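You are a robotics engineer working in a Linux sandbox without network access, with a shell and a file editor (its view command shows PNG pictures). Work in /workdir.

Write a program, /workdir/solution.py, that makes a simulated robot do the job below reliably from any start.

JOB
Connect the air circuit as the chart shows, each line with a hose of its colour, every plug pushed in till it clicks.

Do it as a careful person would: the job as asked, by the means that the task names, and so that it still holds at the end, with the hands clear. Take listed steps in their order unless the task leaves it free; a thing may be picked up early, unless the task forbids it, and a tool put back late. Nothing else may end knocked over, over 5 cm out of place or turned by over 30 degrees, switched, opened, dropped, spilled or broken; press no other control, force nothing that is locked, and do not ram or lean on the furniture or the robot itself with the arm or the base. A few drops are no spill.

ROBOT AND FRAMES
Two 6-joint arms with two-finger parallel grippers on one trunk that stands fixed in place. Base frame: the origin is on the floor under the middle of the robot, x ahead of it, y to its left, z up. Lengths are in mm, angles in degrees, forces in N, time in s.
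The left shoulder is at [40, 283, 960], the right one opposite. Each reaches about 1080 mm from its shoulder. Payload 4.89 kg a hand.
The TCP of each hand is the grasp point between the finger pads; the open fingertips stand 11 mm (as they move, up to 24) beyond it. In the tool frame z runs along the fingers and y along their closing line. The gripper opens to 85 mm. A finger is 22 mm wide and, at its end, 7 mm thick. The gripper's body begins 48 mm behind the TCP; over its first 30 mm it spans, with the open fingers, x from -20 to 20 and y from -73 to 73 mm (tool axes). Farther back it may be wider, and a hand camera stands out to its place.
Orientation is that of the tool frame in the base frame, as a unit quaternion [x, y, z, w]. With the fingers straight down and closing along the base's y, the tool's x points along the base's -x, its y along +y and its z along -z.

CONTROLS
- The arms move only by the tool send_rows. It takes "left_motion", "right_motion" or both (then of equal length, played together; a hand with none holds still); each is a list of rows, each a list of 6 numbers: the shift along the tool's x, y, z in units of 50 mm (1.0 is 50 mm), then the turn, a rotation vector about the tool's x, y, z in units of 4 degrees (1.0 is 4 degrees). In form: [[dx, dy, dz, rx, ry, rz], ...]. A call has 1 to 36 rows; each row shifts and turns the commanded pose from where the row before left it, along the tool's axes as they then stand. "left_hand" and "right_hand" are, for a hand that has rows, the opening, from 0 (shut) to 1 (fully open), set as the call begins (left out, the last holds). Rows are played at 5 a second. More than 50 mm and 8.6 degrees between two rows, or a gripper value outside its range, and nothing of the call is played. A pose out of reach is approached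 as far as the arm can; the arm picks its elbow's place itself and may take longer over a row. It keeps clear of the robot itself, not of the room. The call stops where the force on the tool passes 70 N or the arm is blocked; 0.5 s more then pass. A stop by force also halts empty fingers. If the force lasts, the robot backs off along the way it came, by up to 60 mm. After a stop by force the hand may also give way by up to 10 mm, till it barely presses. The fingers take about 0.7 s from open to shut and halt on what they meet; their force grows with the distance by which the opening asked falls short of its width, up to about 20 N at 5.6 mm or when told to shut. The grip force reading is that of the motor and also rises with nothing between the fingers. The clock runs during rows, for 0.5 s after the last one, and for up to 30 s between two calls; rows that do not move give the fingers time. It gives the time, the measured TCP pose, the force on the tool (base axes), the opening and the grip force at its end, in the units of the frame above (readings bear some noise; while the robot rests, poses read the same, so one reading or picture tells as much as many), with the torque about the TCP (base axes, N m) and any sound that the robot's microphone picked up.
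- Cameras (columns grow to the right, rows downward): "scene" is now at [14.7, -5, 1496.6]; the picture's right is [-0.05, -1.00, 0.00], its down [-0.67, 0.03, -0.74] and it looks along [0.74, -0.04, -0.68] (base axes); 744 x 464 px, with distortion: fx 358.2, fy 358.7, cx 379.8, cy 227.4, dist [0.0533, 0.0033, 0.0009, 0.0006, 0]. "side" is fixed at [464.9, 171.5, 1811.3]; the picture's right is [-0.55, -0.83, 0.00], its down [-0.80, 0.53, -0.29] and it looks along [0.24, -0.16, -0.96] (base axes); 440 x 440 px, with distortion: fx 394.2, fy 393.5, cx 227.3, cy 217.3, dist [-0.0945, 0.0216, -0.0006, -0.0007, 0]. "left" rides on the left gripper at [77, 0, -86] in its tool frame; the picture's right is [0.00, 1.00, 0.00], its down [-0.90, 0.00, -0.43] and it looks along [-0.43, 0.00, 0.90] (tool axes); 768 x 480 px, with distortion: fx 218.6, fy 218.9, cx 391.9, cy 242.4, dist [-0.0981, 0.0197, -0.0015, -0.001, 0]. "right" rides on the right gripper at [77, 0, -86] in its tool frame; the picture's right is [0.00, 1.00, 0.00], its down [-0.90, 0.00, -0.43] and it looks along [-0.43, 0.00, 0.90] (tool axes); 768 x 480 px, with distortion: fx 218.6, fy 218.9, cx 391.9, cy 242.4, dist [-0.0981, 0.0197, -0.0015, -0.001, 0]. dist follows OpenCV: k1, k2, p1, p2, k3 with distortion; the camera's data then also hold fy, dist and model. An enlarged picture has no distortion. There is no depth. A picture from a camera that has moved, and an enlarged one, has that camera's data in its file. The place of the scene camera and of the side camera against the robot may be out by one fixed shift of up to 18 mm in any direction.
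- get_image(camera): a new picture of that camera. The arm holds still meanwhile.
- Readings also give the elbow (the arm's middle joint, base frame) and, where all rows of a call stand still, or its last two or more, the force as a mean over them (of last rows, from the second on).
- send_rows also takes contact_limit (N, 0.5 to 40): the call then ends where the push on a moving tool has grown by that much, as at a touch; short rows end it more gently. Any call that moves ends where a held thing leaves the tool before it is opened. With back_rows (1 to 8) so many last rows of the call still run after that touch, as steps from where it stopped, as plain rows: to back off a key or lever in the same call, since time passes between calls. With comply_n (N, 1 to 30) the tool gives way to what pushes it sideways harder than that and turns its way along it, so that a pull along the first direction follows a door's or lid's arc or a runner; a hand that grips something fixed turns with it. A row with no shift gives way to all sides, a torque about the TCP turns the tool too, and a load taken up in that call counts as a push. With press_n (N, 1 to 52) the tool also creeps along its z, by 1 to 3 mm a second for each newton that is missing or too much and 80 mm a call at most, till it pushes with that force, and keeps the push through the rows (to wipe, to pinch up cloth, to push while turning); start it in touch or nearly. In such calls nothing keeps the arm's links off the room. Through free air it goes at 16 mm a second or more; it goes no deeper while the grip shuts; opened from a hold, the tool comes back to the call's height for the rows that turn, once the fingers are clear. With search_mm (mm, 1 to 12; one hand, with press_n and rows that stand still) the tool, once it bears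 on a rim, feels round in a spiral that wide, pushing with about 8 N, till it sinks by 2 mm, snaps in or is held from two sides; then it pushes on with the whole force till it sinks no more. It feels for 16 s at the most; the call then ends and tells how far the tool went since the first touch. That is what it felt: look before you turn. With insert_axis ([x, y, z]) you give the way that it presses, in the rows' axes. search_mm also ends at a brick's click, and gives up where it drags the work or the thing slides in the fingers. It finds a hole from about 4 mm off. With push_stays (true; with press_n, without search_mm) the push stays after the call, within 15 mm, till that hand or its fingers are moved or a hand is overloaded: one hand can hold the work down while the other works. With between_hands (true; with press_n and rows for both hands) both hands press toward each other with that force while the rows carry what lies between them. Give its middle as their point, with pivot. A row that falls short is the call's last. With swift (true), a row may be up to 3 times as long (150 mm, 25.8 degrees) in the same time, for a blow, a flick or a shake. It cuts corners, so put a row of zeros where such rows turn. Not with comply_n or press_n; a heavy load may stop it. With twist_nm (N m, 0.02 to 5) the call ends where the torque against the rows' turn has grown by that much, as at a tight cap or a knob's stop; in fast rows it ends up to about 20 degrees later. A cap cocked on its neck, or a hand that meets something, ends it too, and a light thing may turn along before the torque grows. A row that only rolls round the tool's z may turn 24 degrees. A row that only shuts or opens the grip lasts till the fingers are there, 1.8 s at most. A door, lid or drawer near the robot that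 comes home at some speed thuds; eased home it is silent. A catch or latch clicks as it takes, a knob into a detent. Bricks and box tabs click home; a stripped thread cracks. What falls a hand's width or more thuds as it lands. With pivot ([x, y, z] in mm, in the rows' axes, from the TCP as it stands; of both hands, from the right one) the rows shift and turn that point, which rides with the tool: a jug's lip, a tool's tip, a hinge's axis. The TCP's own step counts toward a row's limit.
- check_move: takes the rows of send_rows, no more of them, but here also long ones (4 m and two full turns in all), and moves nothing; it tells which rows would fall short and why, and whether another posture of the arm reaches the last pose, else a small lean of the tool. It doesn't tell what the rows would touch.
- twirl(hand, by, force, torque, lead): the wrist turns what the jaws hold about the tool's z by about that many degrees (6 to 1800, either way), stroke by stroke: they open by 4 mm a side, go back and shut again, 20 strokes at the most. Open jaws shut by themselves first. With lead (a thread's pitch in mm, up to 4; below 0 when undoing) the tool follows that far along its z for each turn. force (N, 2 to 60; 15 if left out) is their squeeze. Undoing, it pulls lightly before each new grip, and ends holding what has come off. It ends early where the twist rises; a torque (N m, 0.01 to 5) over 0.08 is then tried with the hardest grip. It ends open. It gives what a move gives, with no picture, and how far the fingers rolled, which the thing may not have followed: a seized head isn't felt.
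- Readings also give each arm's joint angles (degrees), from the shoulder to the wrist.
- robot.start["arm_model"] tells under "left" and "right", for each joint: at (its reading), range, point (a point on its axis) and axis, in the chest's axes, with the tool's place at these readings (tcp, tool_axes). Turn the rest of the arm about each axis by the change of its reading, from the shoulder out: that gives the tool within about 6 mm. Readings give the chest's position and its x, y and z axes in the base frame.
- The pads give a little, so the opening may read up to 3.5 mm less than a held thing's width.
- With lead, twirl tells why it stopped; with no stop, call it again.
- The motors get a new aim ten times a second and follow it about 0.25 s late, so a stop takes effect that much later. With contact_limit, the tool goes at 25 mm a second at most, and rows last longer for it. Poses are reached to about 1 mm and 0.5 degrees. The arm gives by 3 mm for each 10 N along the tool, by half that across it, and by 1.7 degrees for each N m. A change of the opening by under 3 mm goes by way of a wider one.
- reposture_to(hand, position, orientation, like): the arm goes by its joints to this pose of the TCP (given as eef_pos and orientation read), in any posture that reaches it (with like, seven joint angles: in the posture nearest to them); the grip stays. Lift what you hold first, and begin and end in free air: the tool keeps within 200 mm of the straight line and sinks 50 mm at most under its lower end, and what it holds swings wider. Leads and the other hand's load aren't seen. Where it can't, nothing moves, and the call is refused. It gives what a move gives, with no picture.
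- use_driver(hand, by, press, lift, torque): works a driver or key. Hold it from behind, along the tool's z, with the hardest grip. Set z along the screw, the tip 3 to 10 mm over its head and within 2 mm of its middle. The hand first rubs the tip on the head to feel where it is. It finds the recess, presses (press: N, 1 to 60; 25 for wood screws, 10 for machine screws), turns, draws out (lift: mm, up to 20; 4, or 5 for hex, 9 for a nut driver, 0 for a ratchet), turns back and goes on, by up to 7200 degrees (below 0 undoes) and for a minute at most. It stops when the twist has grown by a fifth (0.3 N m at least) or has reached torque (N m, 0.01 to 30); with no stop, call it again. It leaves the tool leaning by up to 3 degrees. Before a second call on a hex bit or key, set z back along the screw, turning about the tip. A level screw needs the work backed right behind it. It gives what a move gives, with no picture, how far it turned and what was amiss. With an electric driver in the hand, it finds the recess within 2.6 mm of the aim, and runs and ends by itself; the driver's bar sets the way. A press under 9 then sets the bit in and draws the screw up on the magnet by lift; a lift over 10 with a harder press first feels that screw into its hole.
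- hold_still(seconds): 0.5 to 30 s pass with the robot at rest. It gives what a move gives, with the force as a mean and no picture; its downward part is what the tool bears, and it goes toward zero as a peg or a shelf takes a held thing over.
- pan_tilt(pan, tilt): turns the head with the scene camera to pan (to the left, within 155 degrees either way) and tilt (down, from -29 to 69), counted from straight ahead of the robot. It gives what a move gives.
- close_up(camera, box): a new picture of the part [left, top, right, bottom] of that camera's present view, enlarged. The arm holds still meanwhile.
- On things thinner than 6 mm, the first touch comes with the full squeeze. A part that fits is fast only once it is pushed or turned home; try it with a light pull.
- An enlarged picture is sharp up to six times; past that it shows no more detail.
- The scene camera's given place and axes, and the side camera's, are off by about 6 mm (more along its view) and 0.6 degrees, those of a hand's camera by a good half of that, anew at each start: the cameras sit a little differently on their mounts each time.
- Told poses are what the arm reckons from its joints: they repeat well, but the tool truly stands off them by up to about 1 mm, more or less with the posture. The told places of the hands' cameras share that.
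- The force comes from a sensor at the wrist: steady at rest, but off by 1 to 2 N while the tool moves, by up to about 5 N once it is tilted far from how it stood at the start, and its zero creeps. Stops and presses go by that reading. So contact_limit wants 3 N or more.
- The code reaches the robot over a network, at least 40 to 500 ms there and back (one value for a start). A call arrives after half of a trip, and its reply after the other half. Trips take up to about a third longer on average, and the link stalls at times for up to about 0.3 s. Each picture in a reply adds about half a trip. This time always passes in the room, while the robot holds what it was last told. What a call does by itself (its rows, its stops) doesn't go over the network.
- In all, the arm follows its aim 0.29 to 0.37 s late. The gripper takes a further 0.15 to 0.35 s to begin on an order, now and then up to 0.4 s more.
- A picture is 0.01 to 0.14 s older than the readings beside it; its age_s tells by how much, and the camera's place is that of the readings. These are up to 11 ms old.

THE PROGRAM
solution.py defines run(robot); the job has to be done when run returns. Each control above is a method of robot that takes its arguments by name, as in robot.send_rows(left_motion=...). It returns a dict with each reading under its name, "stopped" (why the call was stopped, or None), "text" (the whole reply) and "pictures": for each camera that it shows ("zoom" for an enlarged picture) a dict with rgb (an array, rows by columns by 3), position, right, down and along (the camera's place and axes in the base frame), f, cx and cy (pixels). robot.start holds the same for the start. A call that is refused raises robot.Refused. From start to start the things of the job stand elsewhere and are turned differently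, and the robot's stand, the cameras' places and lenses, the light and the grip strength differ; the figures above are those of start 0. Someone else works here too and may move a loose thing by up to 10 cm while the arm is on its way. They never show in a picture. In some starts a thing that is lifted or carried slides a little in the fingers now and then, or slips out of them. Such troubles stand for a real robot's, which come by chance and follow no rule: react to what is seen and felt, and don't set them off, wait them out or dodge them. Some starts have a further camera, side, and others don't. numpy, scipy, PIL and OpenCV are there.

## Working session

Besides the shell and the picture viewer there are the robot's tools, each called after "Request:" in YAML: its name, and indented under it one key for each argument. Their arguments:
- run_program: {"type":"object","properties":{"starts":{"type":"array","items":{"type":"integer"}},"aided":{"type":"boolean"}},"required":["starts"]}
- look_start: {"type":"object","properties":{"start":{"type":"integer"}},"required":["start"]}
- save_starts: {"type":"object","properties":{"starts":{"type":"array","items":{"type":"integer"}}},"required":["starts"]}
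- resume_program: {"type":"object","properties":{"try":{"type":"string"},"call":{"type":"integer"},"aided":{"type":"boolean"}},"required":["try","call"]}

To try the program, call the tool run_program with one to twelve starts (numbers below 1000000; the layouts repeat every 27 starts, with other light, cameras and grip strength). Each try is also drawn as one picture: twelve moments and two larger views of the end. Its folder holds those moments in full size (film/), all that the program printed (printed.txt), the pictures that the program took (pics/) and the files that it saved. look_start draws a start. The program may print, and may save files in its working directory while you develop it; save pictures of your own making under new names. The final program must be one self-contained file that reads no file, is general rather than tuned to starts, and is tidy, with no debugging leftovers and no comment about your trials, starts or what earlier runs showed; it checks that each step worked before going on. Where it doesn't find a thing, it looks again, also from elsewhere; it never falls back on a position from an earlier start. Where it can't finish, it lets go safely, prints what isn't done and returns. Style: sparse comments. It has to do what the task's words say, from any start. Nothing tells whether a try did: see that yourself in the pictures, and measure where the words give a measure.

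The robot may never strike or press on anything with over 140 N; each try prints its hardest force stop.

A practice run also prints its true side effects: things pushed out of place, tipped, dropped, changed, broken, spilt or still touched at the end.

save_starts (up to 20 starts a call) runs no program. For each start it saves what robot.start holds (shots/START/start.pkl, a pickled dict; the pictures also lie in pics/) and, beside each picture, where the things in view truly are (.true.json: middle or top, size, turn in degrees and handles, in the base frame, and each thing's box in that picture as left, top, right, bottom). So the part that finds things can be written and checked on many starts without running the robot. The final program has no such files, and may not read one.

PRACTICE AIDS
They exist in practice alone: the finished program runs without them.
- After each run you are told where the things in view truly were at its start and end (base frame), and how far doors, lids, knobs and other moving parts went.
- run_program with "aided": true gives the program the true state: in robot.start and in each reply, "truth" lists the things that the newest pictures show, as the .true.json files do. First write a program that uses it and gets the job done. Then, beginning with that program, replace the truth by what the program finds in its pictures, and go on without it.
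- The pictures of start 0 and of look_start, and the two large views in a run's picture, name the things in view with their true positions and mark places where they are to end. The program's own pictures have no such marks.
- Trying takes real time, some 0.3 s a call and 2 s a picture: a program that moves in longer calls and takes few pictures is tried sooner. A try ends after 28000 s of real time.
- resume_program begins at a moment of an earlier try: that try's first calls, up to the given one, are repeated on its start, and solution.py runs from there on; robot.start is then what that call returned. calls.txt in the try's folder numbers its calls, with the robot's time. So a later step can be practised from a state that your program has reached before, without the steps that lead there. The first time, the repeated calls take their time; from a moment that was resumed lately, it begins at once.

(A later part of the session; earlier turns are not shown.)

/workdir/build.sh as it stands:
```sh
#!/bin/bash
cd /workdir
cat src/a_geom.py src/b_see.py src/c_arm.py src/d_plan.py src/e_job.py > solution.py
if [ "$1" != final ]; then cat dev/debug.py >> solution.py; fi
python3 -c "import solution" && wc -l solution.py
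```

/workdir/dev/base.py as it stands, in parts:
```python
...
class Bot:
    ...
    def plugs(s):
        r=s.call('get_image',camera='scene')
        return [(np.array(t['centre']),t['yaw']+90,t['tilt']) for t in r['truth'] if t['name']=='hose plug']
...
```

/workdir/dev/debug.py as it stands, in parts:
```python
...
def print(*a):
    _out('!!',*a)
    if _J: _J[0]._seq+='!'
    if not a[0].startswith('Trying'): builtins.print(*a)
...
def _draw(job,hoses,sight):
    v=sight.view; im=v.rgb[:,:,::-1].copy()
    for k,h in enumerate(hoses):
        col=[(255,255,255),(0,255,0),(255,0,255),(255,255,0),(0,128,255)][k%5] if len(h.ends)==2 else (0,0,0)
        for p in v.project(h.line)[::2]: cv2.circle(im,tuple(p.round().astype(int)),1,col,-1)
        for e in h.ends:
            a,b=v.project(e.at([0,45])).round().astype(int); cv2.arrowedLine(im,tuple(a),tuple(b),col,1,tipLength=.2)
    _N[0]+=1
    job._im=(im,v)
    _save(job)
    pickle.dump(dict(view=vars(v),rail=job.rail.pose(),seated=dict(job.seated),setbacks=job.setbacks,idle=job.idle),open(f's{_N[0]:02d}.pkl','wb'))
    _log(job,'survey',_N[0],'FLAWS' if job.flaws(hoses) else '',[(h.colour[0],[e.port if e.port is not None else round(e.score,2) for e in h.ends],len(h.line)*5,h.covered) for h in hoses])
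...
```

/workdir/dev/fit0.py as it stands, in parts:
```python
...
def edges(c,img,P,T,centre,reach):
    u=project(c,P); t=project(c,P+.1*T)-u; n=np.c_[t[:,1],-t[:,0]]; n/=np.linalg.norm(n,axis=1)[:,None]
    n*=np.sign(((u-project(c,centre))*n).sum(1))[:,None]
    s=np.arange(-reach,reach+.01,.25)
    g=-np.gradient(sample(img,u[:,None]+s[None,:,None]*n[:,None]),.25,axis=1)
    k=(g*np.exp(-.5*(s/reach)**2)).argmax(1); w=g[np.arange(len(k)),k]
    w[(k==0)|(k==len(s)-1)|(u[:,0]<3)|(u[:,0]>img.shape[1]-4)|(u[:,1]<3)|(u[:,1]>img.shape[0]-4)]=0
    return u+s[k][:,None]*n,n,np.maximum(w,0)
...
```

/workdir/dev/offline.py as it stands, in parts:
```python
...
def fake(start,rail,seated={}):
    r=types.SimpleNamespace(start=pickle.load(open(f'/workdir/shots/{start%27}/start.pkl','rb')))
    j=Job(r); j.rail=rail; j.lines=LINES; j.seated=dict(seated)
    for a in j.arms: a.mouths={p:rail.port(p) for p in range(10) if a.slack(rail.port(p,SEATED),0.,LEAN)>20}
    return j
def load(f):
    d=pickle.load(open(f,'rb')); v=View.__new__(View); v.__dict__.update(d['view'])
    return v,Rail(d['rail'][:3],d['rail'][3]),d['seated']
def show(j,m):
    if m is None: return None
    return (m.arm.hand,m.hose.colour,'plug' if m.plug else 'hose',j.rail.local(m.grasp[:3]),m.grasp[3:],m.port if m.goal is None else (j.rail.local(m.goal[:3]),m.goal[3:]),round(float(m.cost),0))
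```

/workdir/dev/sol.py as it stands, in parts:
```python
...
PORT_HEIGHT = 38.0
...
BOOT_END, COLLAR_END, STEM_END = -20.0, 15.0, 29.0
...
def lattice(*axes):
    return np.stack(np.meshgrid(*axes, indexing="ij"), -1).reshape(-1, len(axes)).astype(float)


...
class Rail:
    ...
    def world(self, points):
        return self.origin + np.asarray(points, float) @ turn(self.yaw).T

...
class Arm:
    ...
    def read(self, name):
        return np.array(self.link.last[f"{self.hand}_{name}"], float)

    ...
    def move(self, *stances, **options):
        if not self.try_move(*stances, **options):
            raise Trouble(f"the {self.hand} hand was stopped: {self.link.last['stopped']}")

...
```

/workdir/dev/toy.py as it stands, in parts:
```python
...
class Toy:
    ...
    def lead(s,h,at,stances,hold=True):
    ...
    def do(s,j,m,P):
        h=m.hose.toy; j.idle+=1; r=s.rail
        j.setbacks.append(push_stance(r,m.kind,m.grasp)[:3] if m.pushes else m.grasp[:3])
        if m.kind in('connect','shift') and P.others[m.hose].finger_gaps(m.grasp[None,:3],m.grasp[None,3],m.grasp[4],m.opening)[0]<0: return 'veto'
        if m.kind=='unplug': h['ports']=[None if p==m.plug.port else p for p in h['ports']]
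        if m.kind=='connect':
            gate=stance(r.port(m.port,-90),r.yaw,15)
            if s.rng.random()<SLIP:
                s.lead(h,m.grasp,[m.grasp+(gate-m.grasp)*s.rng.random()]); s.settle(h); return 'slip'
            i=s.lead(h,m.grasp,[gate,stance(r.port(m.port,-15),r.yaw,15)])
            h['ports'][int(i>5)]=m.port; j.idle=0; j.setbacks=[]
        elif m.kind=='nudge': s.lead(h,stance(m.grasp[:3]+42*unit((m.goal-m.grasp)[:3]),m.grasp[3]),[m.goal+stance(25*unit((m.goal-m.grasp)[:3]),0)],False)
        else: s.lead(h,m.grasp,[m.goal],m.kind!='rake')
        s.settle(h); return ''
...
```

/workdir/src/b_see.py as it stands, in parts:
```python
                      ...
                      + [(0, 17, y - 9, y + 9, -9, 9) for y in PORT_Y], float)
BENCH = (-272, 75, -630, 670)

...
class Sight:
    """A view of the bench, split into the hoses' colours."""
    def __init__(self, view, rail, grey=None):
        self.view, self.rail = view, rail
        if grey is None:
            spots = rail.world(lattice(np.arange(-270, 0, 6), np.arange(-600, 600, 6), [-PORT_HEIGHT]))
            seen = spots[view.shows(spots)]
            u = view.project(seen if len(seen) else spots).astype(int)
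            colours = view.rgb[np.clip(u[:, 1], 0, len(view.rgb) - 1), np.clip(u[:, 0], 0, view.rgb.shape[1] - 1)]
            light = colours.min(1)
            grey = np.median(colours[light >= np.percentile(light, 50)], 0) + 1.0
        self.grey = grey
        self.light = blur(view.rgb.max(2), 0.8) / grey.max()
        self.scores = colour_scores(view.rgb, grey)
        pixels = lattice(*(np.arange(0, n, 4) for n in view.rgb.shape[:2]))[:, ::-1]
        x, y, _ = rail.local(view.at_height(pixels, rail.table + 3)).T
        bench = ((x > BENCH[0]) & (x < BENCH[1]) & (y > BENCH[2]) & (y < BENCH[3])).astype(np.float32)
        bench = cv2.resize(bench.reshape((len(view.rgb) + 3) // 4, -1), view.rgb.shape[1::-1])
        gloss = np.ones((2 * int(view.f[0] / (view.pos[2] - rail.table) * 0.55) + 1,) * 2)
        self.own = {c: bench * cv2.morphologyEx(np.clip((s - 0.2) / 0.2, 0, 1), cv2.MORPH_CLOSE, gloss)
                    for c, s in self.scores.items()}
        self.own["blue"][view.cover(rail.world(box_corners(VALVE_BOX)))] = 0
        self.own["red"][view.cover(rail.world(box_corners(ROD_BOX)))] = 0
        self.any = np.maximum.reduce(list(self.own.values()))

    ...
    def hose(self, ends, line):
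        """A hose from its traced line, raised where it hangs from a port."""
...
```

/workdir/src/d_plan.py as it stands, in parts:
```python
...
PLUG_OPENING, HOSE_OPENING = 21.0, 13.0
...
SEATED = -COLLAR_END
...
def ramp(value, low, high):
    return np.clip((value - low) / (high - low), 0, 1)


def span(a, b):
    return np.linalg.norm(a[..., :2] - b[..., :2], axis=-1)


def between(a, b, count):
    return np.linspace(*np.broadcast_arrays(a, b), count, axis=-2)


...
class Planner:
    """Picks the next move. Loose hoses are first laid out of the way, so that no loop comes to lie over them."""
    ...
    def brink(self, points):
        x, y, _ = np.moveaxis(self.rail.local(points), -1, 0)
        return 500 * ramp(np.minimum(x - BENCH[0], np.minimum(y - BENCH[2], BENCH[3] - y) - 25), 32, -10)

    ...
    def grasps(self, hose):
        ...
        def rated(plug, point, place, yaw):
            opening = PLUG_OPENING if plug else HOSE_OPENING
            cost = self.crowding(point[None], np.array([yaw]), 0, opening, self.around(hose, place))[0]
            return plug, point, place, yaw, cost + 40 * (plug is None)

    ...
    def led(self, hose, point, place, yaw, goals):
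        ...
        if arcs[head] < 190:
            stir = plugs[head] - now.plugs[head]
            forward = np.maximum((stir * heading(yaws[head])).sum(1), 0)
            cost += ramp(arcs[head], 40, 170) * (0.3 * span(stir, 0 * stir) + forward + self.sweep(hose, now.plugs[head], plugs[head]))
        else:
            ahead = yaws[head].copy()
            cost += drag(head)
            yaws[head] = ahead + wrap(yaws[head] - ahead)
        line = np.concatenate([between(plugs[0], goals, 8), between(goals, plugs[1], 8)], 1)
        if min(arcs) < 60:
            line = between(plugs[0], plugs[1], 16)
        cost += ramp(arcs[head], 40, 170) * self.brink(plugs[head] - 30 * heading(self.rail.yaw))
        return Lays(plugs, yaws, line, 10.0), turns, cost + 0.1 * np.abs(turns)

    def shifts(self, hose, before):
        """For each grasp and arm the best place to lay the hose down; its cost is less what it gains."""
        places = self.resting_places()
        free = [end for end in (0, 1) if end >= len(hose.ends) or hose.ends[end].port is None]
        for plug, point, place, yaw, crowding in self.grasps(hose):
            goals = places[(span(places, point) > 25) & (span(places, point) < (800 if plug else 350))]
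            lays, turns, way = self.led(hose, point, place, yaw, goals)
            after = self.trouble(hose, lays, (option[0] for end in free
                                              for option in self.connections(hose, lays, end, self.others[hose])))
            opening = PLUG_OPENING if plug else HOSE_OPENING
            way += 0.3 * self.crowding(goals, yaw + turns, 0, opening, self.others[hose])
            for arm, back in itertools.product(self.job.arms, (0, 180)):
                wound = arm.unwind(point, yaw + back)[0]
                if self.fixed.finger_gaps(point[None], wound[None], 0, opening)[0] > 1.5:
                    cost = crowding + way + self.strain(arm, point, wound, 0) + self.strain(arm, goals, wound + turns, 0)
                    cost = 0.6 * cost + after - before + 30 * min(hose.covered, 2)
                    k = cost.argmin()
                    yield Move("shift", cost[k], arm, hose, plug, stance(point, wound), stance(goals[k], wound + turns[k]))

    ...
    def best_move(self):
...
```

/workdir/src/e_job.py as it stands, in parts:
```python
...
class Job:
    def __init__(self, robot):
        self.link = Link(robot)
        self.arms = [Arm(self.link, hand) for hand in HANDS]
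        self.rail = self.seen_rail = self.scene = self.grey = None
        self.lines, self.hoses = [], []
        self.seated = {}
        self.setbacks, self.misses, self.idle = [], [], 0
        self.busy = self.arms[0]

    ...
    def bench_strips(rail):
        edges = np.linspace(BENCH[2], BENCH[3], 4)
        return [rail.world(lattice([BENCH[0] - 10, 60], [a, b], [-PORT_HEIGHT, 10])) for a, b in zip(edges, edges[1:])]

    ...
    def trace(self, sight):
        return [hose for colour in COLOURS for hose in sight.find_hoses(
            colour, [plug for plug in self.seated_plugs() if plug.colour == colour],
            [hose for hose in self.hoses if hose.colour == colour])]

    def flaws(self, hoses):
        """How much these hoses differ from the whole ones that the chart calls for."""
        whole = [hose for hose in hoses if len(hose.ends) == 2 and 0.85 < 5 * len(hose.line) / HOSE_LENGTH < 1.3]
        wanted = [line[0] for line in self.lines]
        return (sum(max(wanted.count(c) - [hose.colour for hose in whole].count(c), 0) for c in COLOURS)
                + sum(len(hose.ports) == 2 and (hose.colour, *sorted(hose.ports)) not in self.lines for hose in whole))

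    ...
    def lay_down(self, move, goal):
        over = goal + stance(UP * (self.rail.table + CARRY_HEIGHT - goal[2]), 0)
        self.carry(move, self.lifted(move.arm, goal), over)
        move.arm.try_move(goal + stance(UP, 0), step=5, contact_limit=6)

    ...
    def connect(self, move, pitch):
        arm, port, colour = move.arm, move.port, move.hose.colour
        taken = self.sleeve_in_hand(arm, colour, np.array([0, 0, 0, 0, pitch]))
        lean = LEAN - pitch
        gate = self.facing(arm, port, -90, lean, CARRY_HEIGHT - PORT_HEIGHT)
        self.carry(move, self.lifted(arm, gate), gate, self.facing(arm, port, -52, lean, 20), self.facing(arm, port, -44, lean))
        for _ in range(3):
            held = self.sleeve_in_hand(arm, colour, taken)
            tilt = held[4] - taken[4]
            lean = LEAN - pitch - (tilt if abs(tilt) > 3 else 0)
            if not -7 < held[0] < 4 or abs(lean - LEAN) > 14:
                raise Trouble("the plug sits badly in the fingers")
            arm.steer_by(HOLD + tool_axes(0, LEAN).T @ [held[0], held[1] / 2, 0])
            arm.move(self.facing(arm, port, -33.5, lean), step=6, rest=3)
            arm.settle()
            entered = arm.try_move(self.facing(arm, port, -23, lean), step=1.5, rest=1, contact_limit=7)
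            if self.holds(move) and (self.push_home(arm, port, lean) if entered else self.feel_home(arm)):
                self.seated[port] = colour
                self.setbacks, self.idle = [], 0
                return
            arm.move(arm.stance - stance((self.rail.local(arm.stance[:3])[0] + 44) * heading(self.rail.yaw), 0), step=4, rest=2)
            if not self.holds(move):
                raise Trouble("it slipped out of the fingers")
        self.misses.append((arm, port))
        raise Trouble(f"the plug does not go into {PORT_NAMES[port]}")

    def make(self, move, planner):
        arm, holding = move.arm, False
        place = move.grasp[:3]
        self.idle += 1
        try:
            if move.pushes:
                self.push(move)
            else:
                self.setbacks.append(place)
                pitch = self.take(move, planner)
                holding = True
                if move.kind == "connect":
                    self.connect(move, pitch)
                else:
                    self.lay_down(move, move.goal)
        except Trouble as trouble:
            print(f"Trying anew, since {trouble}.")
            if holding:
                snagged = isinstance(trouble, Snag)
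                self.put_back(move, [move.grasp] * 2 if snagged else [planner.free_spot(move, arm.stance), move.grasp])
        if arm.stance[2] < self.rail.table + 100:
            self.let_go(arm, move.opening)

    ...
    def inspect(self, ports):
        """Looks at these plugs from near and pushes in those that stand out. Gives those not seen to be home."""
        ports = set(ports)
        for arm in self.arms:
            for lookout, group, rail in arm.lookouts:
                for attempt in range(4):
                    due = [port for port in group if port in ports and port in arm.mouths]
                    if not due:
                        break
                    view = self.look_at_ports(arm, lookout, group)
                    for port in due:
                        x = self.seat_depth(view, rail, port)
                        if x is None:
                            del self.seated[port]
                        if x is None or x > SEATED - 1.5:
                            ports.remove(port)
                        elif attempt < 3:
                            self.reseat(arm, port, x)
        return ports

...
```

View /workdir/v/a.png

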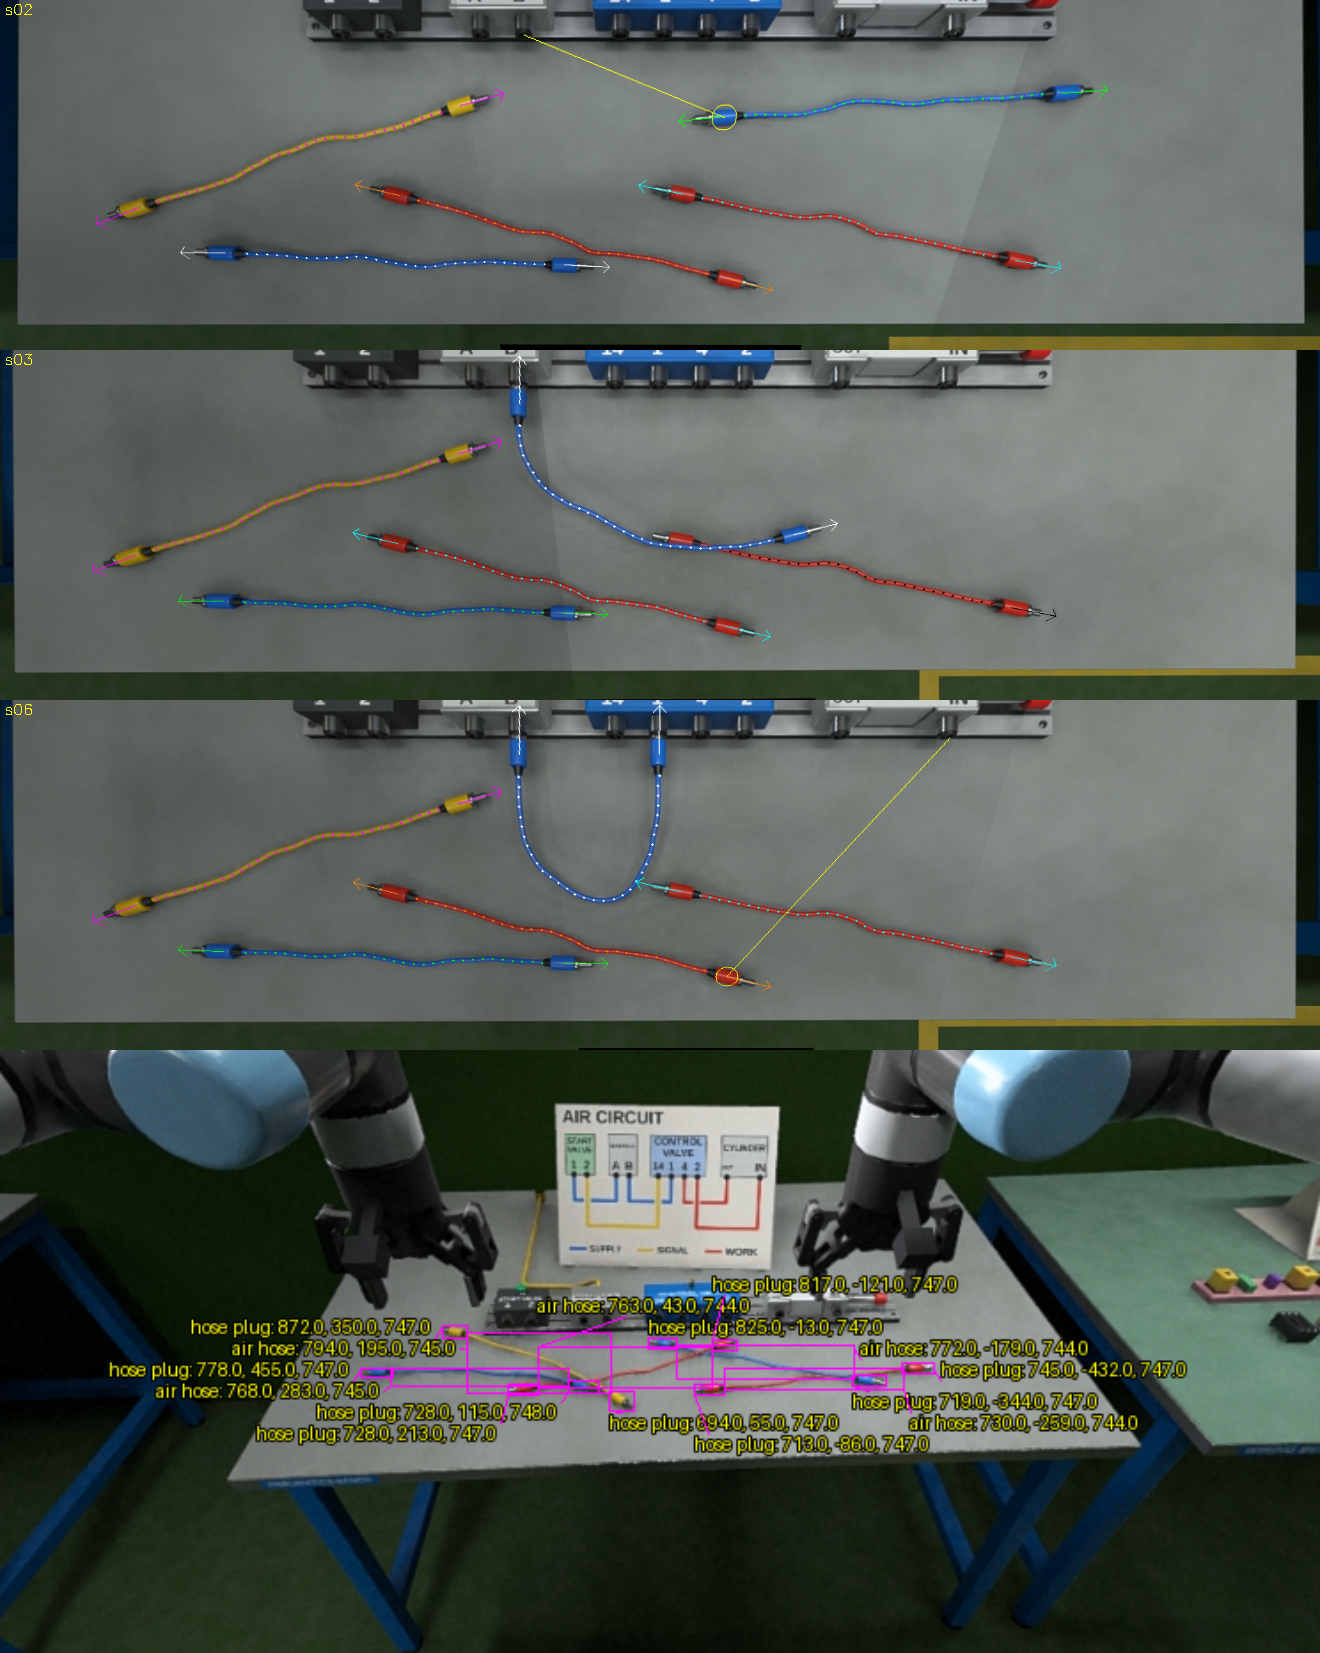

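```bash
cd /workdir; cp -r src old/src_v14; python3 - <<'E'
import re
def sub(f,a,b):
    s=open(f).read(); assert s.count(a)==1,(f,a,s.count(a)); open(f,'w').write(s.replace(a,b))
sub('src/b_see.py','BENCH = (-272, 75, -630, 670)','BENCH = (-272, 140, -630, 670)')
sub('src/b_see.py','''        bench = ((x > BENCH[0]) & (x < BENCH[1]) & (y > BENCH[2]) & (y < BENCH[3])).astype(np.float32)
        bench = cv2.resize(bench.reshape((len(view.rgb) + 3) // 4, -1), view.rgb.shape[1::-1])
''','''        bench = (x > BENCH[0]) & (x < np.where(np.abs(y) < 400, 75, BENCH[1])) & (y > BENCH[2]) & (y < BENCH[3])
        bench = cv2.resize(bench.reshape((len(view.rgb) + 3) // 4, -1).astype(np.float32), view.rgb.shape[1::-1])
''')
sub('src/e_job.py','''        return [rail.world(lattice([BENCH[0] - 10, 60], [a, b], [-PORT_HEIGHT, 10])) for a, b in zip(edges, edges[1:])]''',
'''        return [rail.world(lattice([BENCH[0] - 10, back], edges[i:i + 2], [-PORT_HEIGHT, 10]))
                for i, back in enumerate((110, 60, 110))]''')
sub('src/d_plan.py','''        return 500 * ramp(np.minimum(x - BENCH[0], np.minimum(y - BENCH[2], BENCH[3] - y) - 25), 32, -10)''',
'''        return 500 * ramp(np.min([x - BENCH[0], 70 - x, y - BENCH[2] - 25, BENCH[3] - 25 - y], 0), 32, -10)''')
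sub('src/d_plan.py','''        line = np.concatenate([between(plugs[0], goals, 8), between(goals, plugs[1], 8)], 1)
        if min(arcs) < 60:
            line = between(plugs[0], plugs[1], 16)
''','''        knots = np.array([0, length / 2 if min(arcs) < 60 else place, length])

        def taut(ends, held):
            middle = (ends[0] + ends[1]) / 2 if min(arcs) < 60 else held
            return np.concatenate([between(ends[0], middle, 8), between(middle, ends[1], 8)], 1)

        indices = (between(knots[:2, None], knots[1:, None], 8).ravel() + BOOT_END) / 5
        bulge = hose.line[np.clip(indices, 0, len(hose.line) - 1).astype(int)] - taut(now.plugs, point[None])
        line = taut(plugs, goals) + bulge * ramp(span(point, goals), 350, 80)[:, None, None]
''')
sub('src/d_plan.py','''                    cost = 0.6 * cost + after - before + 30 * min(hose.covered, 2)''',
'''                    cost = 0.6 * cost + after - before + 30 * min(hose.covered, 2) + 150 * again''')
sub('src/d_plan.py','''            opening = PLUG_OPENING if plug else HOSE_OPENING
            way += 0.3''','''            opening = PLUG_OPENING if plug else HOSE_OPENING
            again = sum(span(point, laid) < 50 for laid in self.job.laid)
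            way += 0.3''')
sub('src/e_job.py','self.setbacks, self.misses, self.idle = [], [], 0','self.setbacks, self.laid, self.misses, self.idle = [], [], [], 0')
sub('src/e_job.py','self.setbacks, self.idle = [], 0','self.setbacks, self.laid, self.idle = [], [], 0')
sub('src/e_job.py','''                    self.lay_down(move, move.goal)
''','''                    self.lay_down(move, move.goal)
                    self.laid.append(move.goal[:3])
''')
sub('src/e_job.py','x > SEATED - 1.5','x > SEATED - 2.8')
sub('dev/toy.py','j.idle=0; j.setbacks=[]','j.idle=0; j.setbacks=[]; j.laid=[]')
sub('dev/toy.py',"else: s.lead(h,m.grasp,[m.goal],m.kind!='rake')","else: s.lead(h,m.grasp,[m.goal],m.kind!='rake'); j.laid+=[m.goal[:3]]*(m.kind!='rake')")
sub('dev/debug.py','setbacks=job.setbacks,','setbacks=job.setbacks,laid=job.laid,')
E
cat > t.py <<'E'
from dev.offline import *
for f in sys.argv[1:]:
    st=int(f.split('start')[1].split('/')[0])
    v,rail,seated=load(f); j=fake(st,rail,seated); j.hoses=j.trace(Sight(v,rail)); t=time.time()
    m=Planner(j).best_move(); print(f,j.flaws(j.hoses),m.kind,show(j,m),round(time.time()-t,1))
E
python3 t.py runs/014_start12/s{06,07,08,09,10,13,16,20,21,22}.pkl runs/014_start0/s{09,10}.pkl; python3 dev/toy.py "range(27)"
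```

```text
runs/014_start12/s06.pkl 0 shift ('right', 'blue', 'plug', array([ -21.4, -408.5,  -31. ]), array([109.3,   0. ]), (array([-175., -330.,  -31.]), array([86.2,  0. ])), -563.0) 1.3
runs/014_start12/s07.pkl 0 shift ('left', 'blue', 'plug', array([-146.4, -104.8,  -31. ]), array([109.1,   0. ]), (array([-235.,  390.,  -31.]), array([96.2,  0. ])), -834.0) 1.1
runs/014_start12/s08.pkl 0 connect ('right', 'red', 'plug', array([-140.1, -343.1,  -31. ]), array([-75.5,  15. ]), 9, 154.0) 0.0
runs/014_start12/s09.pkl 0 shift ('right', 'blue', 'plug', array([-179.8, -309.5,  -31. ]), array([94.1,  0. ]), (array([-195., -480.,  -31.]), array([87.5,  0. ])), -303.0) 0.6
runs/014_start12/s10.pkl 0 shift ('right', 'blue', 'plug', array([-180.7, -318.3,  -31. ]), array([100.,   0.]), (array([-235., -420.,  -31.]), array([83.5,  0. ])), -232.0) 0.6
runs/014_start12/s13.pkl 0 shift ('right', 'blue', 'plug', array([-127.3, -325.2,  -31. ]), array([110.,   0.]), (array([-215., -360.,  -31.]), array([88.7,  0. ])), -311.0) 0.6
runs/014_start12/s16.pkl 0 shift ('right', 'blue', 'plug', array([-129.2, -307.1,  -31. ]), array([104.1,   0. ]), (array([-195., -420.,  -31.]), array([93.7,  0. ])), -399.0) 0.6
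runs/014_start12/s20.pkl 0 shift ('right', 'red', 'hose', array([-140.8, -111. ,  -33. ]), array([-118.5,    0. ]), (array([-115., -120.,  -31.]), array([-106.2,    0. ])), -736.0) 0.6
runs/014_start12/s21.pkl 0 shift ('right', 'red', 'hose', array([-150.2,  -97.7,  -33. ]), array([-115.9,    0. ]), (array([-115., -120.,  -31.]), array([-106.2,    0. ])), -349.0) 0.6
runs/014_start12/s22.pkl 0 shift ('right', 'red', 'hose', array([-148.4, -100.7,  -33. ]), array([-117.8,    0. ]), (array([ -95., -120.,  -31.]), array([-94.7,   0. ])), -385.0) 0.6
runs/014_start0/s09.pkl 0 shift ('left', 'yellow', 'plug', array([ 35. , 409.6, -31. ]), array([-132.2,    0. ]), (array([-235.,  570.,  -31.]), array([-78.3,   0. ])), -565.0) 0.6
runs/014_start0/s10.pkl 0 connect ('left', 'yellow', 'plug', array([-179.7,  273.3,  -31. ]), array([-132.,   15.]), 4, 119.0) 0.0
0 ok 15 hhhCCsCChCCCCCC x-235 8s
1 ok 11 CCCCsCCCCCC x-233 2s
2 ok 13 CCsCCsCCCCsCC x-235 4s
3 ok 14 shsCCCCsCCCCCC x-235 8s
4 ok 15 sCCsssCCCCCCsCC x-235 7s
5 ok 10 CCCCCCCCCC x-253 1s
6 ok 16 ssCCshCCCChCCsCC x-246 6s
7 ok 13 sCCCCsCCCCsCC x-235 4s
8 ok 12 ssCCCCCCCCCC x-246 5s
9 ok 16 hshCCCChCCssCCCC x-242 7s
10 ok 13 hCCsCCCCCCsCC x-235 4s
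11 ok 13 sCCsCCsCCCCCC x-230 5s
12 ok 16 ssCCssCCsCCCCsCC x-255 9s
13 ok 11 CCsCCCCCCCC x-237 2s
14 ok 14 sCCsCCsCCsCCCC x-236 6s
15 ok 16 ssCCsCCsCCsCCsCC x-235 9s
16 ok 12 sCCsCCCCCCCC x-228 5s
17 ok 10 CCCCCCCCCC x-230 1s
18 ok 14 hCCCCsCCsCCsCC x-235 5s
19 ok 12 sCCCChCCCCCC x-235 4s
20 ok 17 hhhCCCCsshhCCCCCC x-236 11s
21 ok 13 hshCCCCCCCCCC x-230 7s
22 ok 11 hCCCCCCCCCC x-211 3s
23 ok 10 CCCCCCCCCC x-224 1s
24 ok 12 ssCCCCCCCCCC x-240 5s
25 ok 15 CCCCssCChsCCsCC x-240 5s
26 ok 13 hCCsCCsCCCCCC x-235 6s
```

```bash
cd /workdir; ./build.sh
```

```text
1788 solution.py
```

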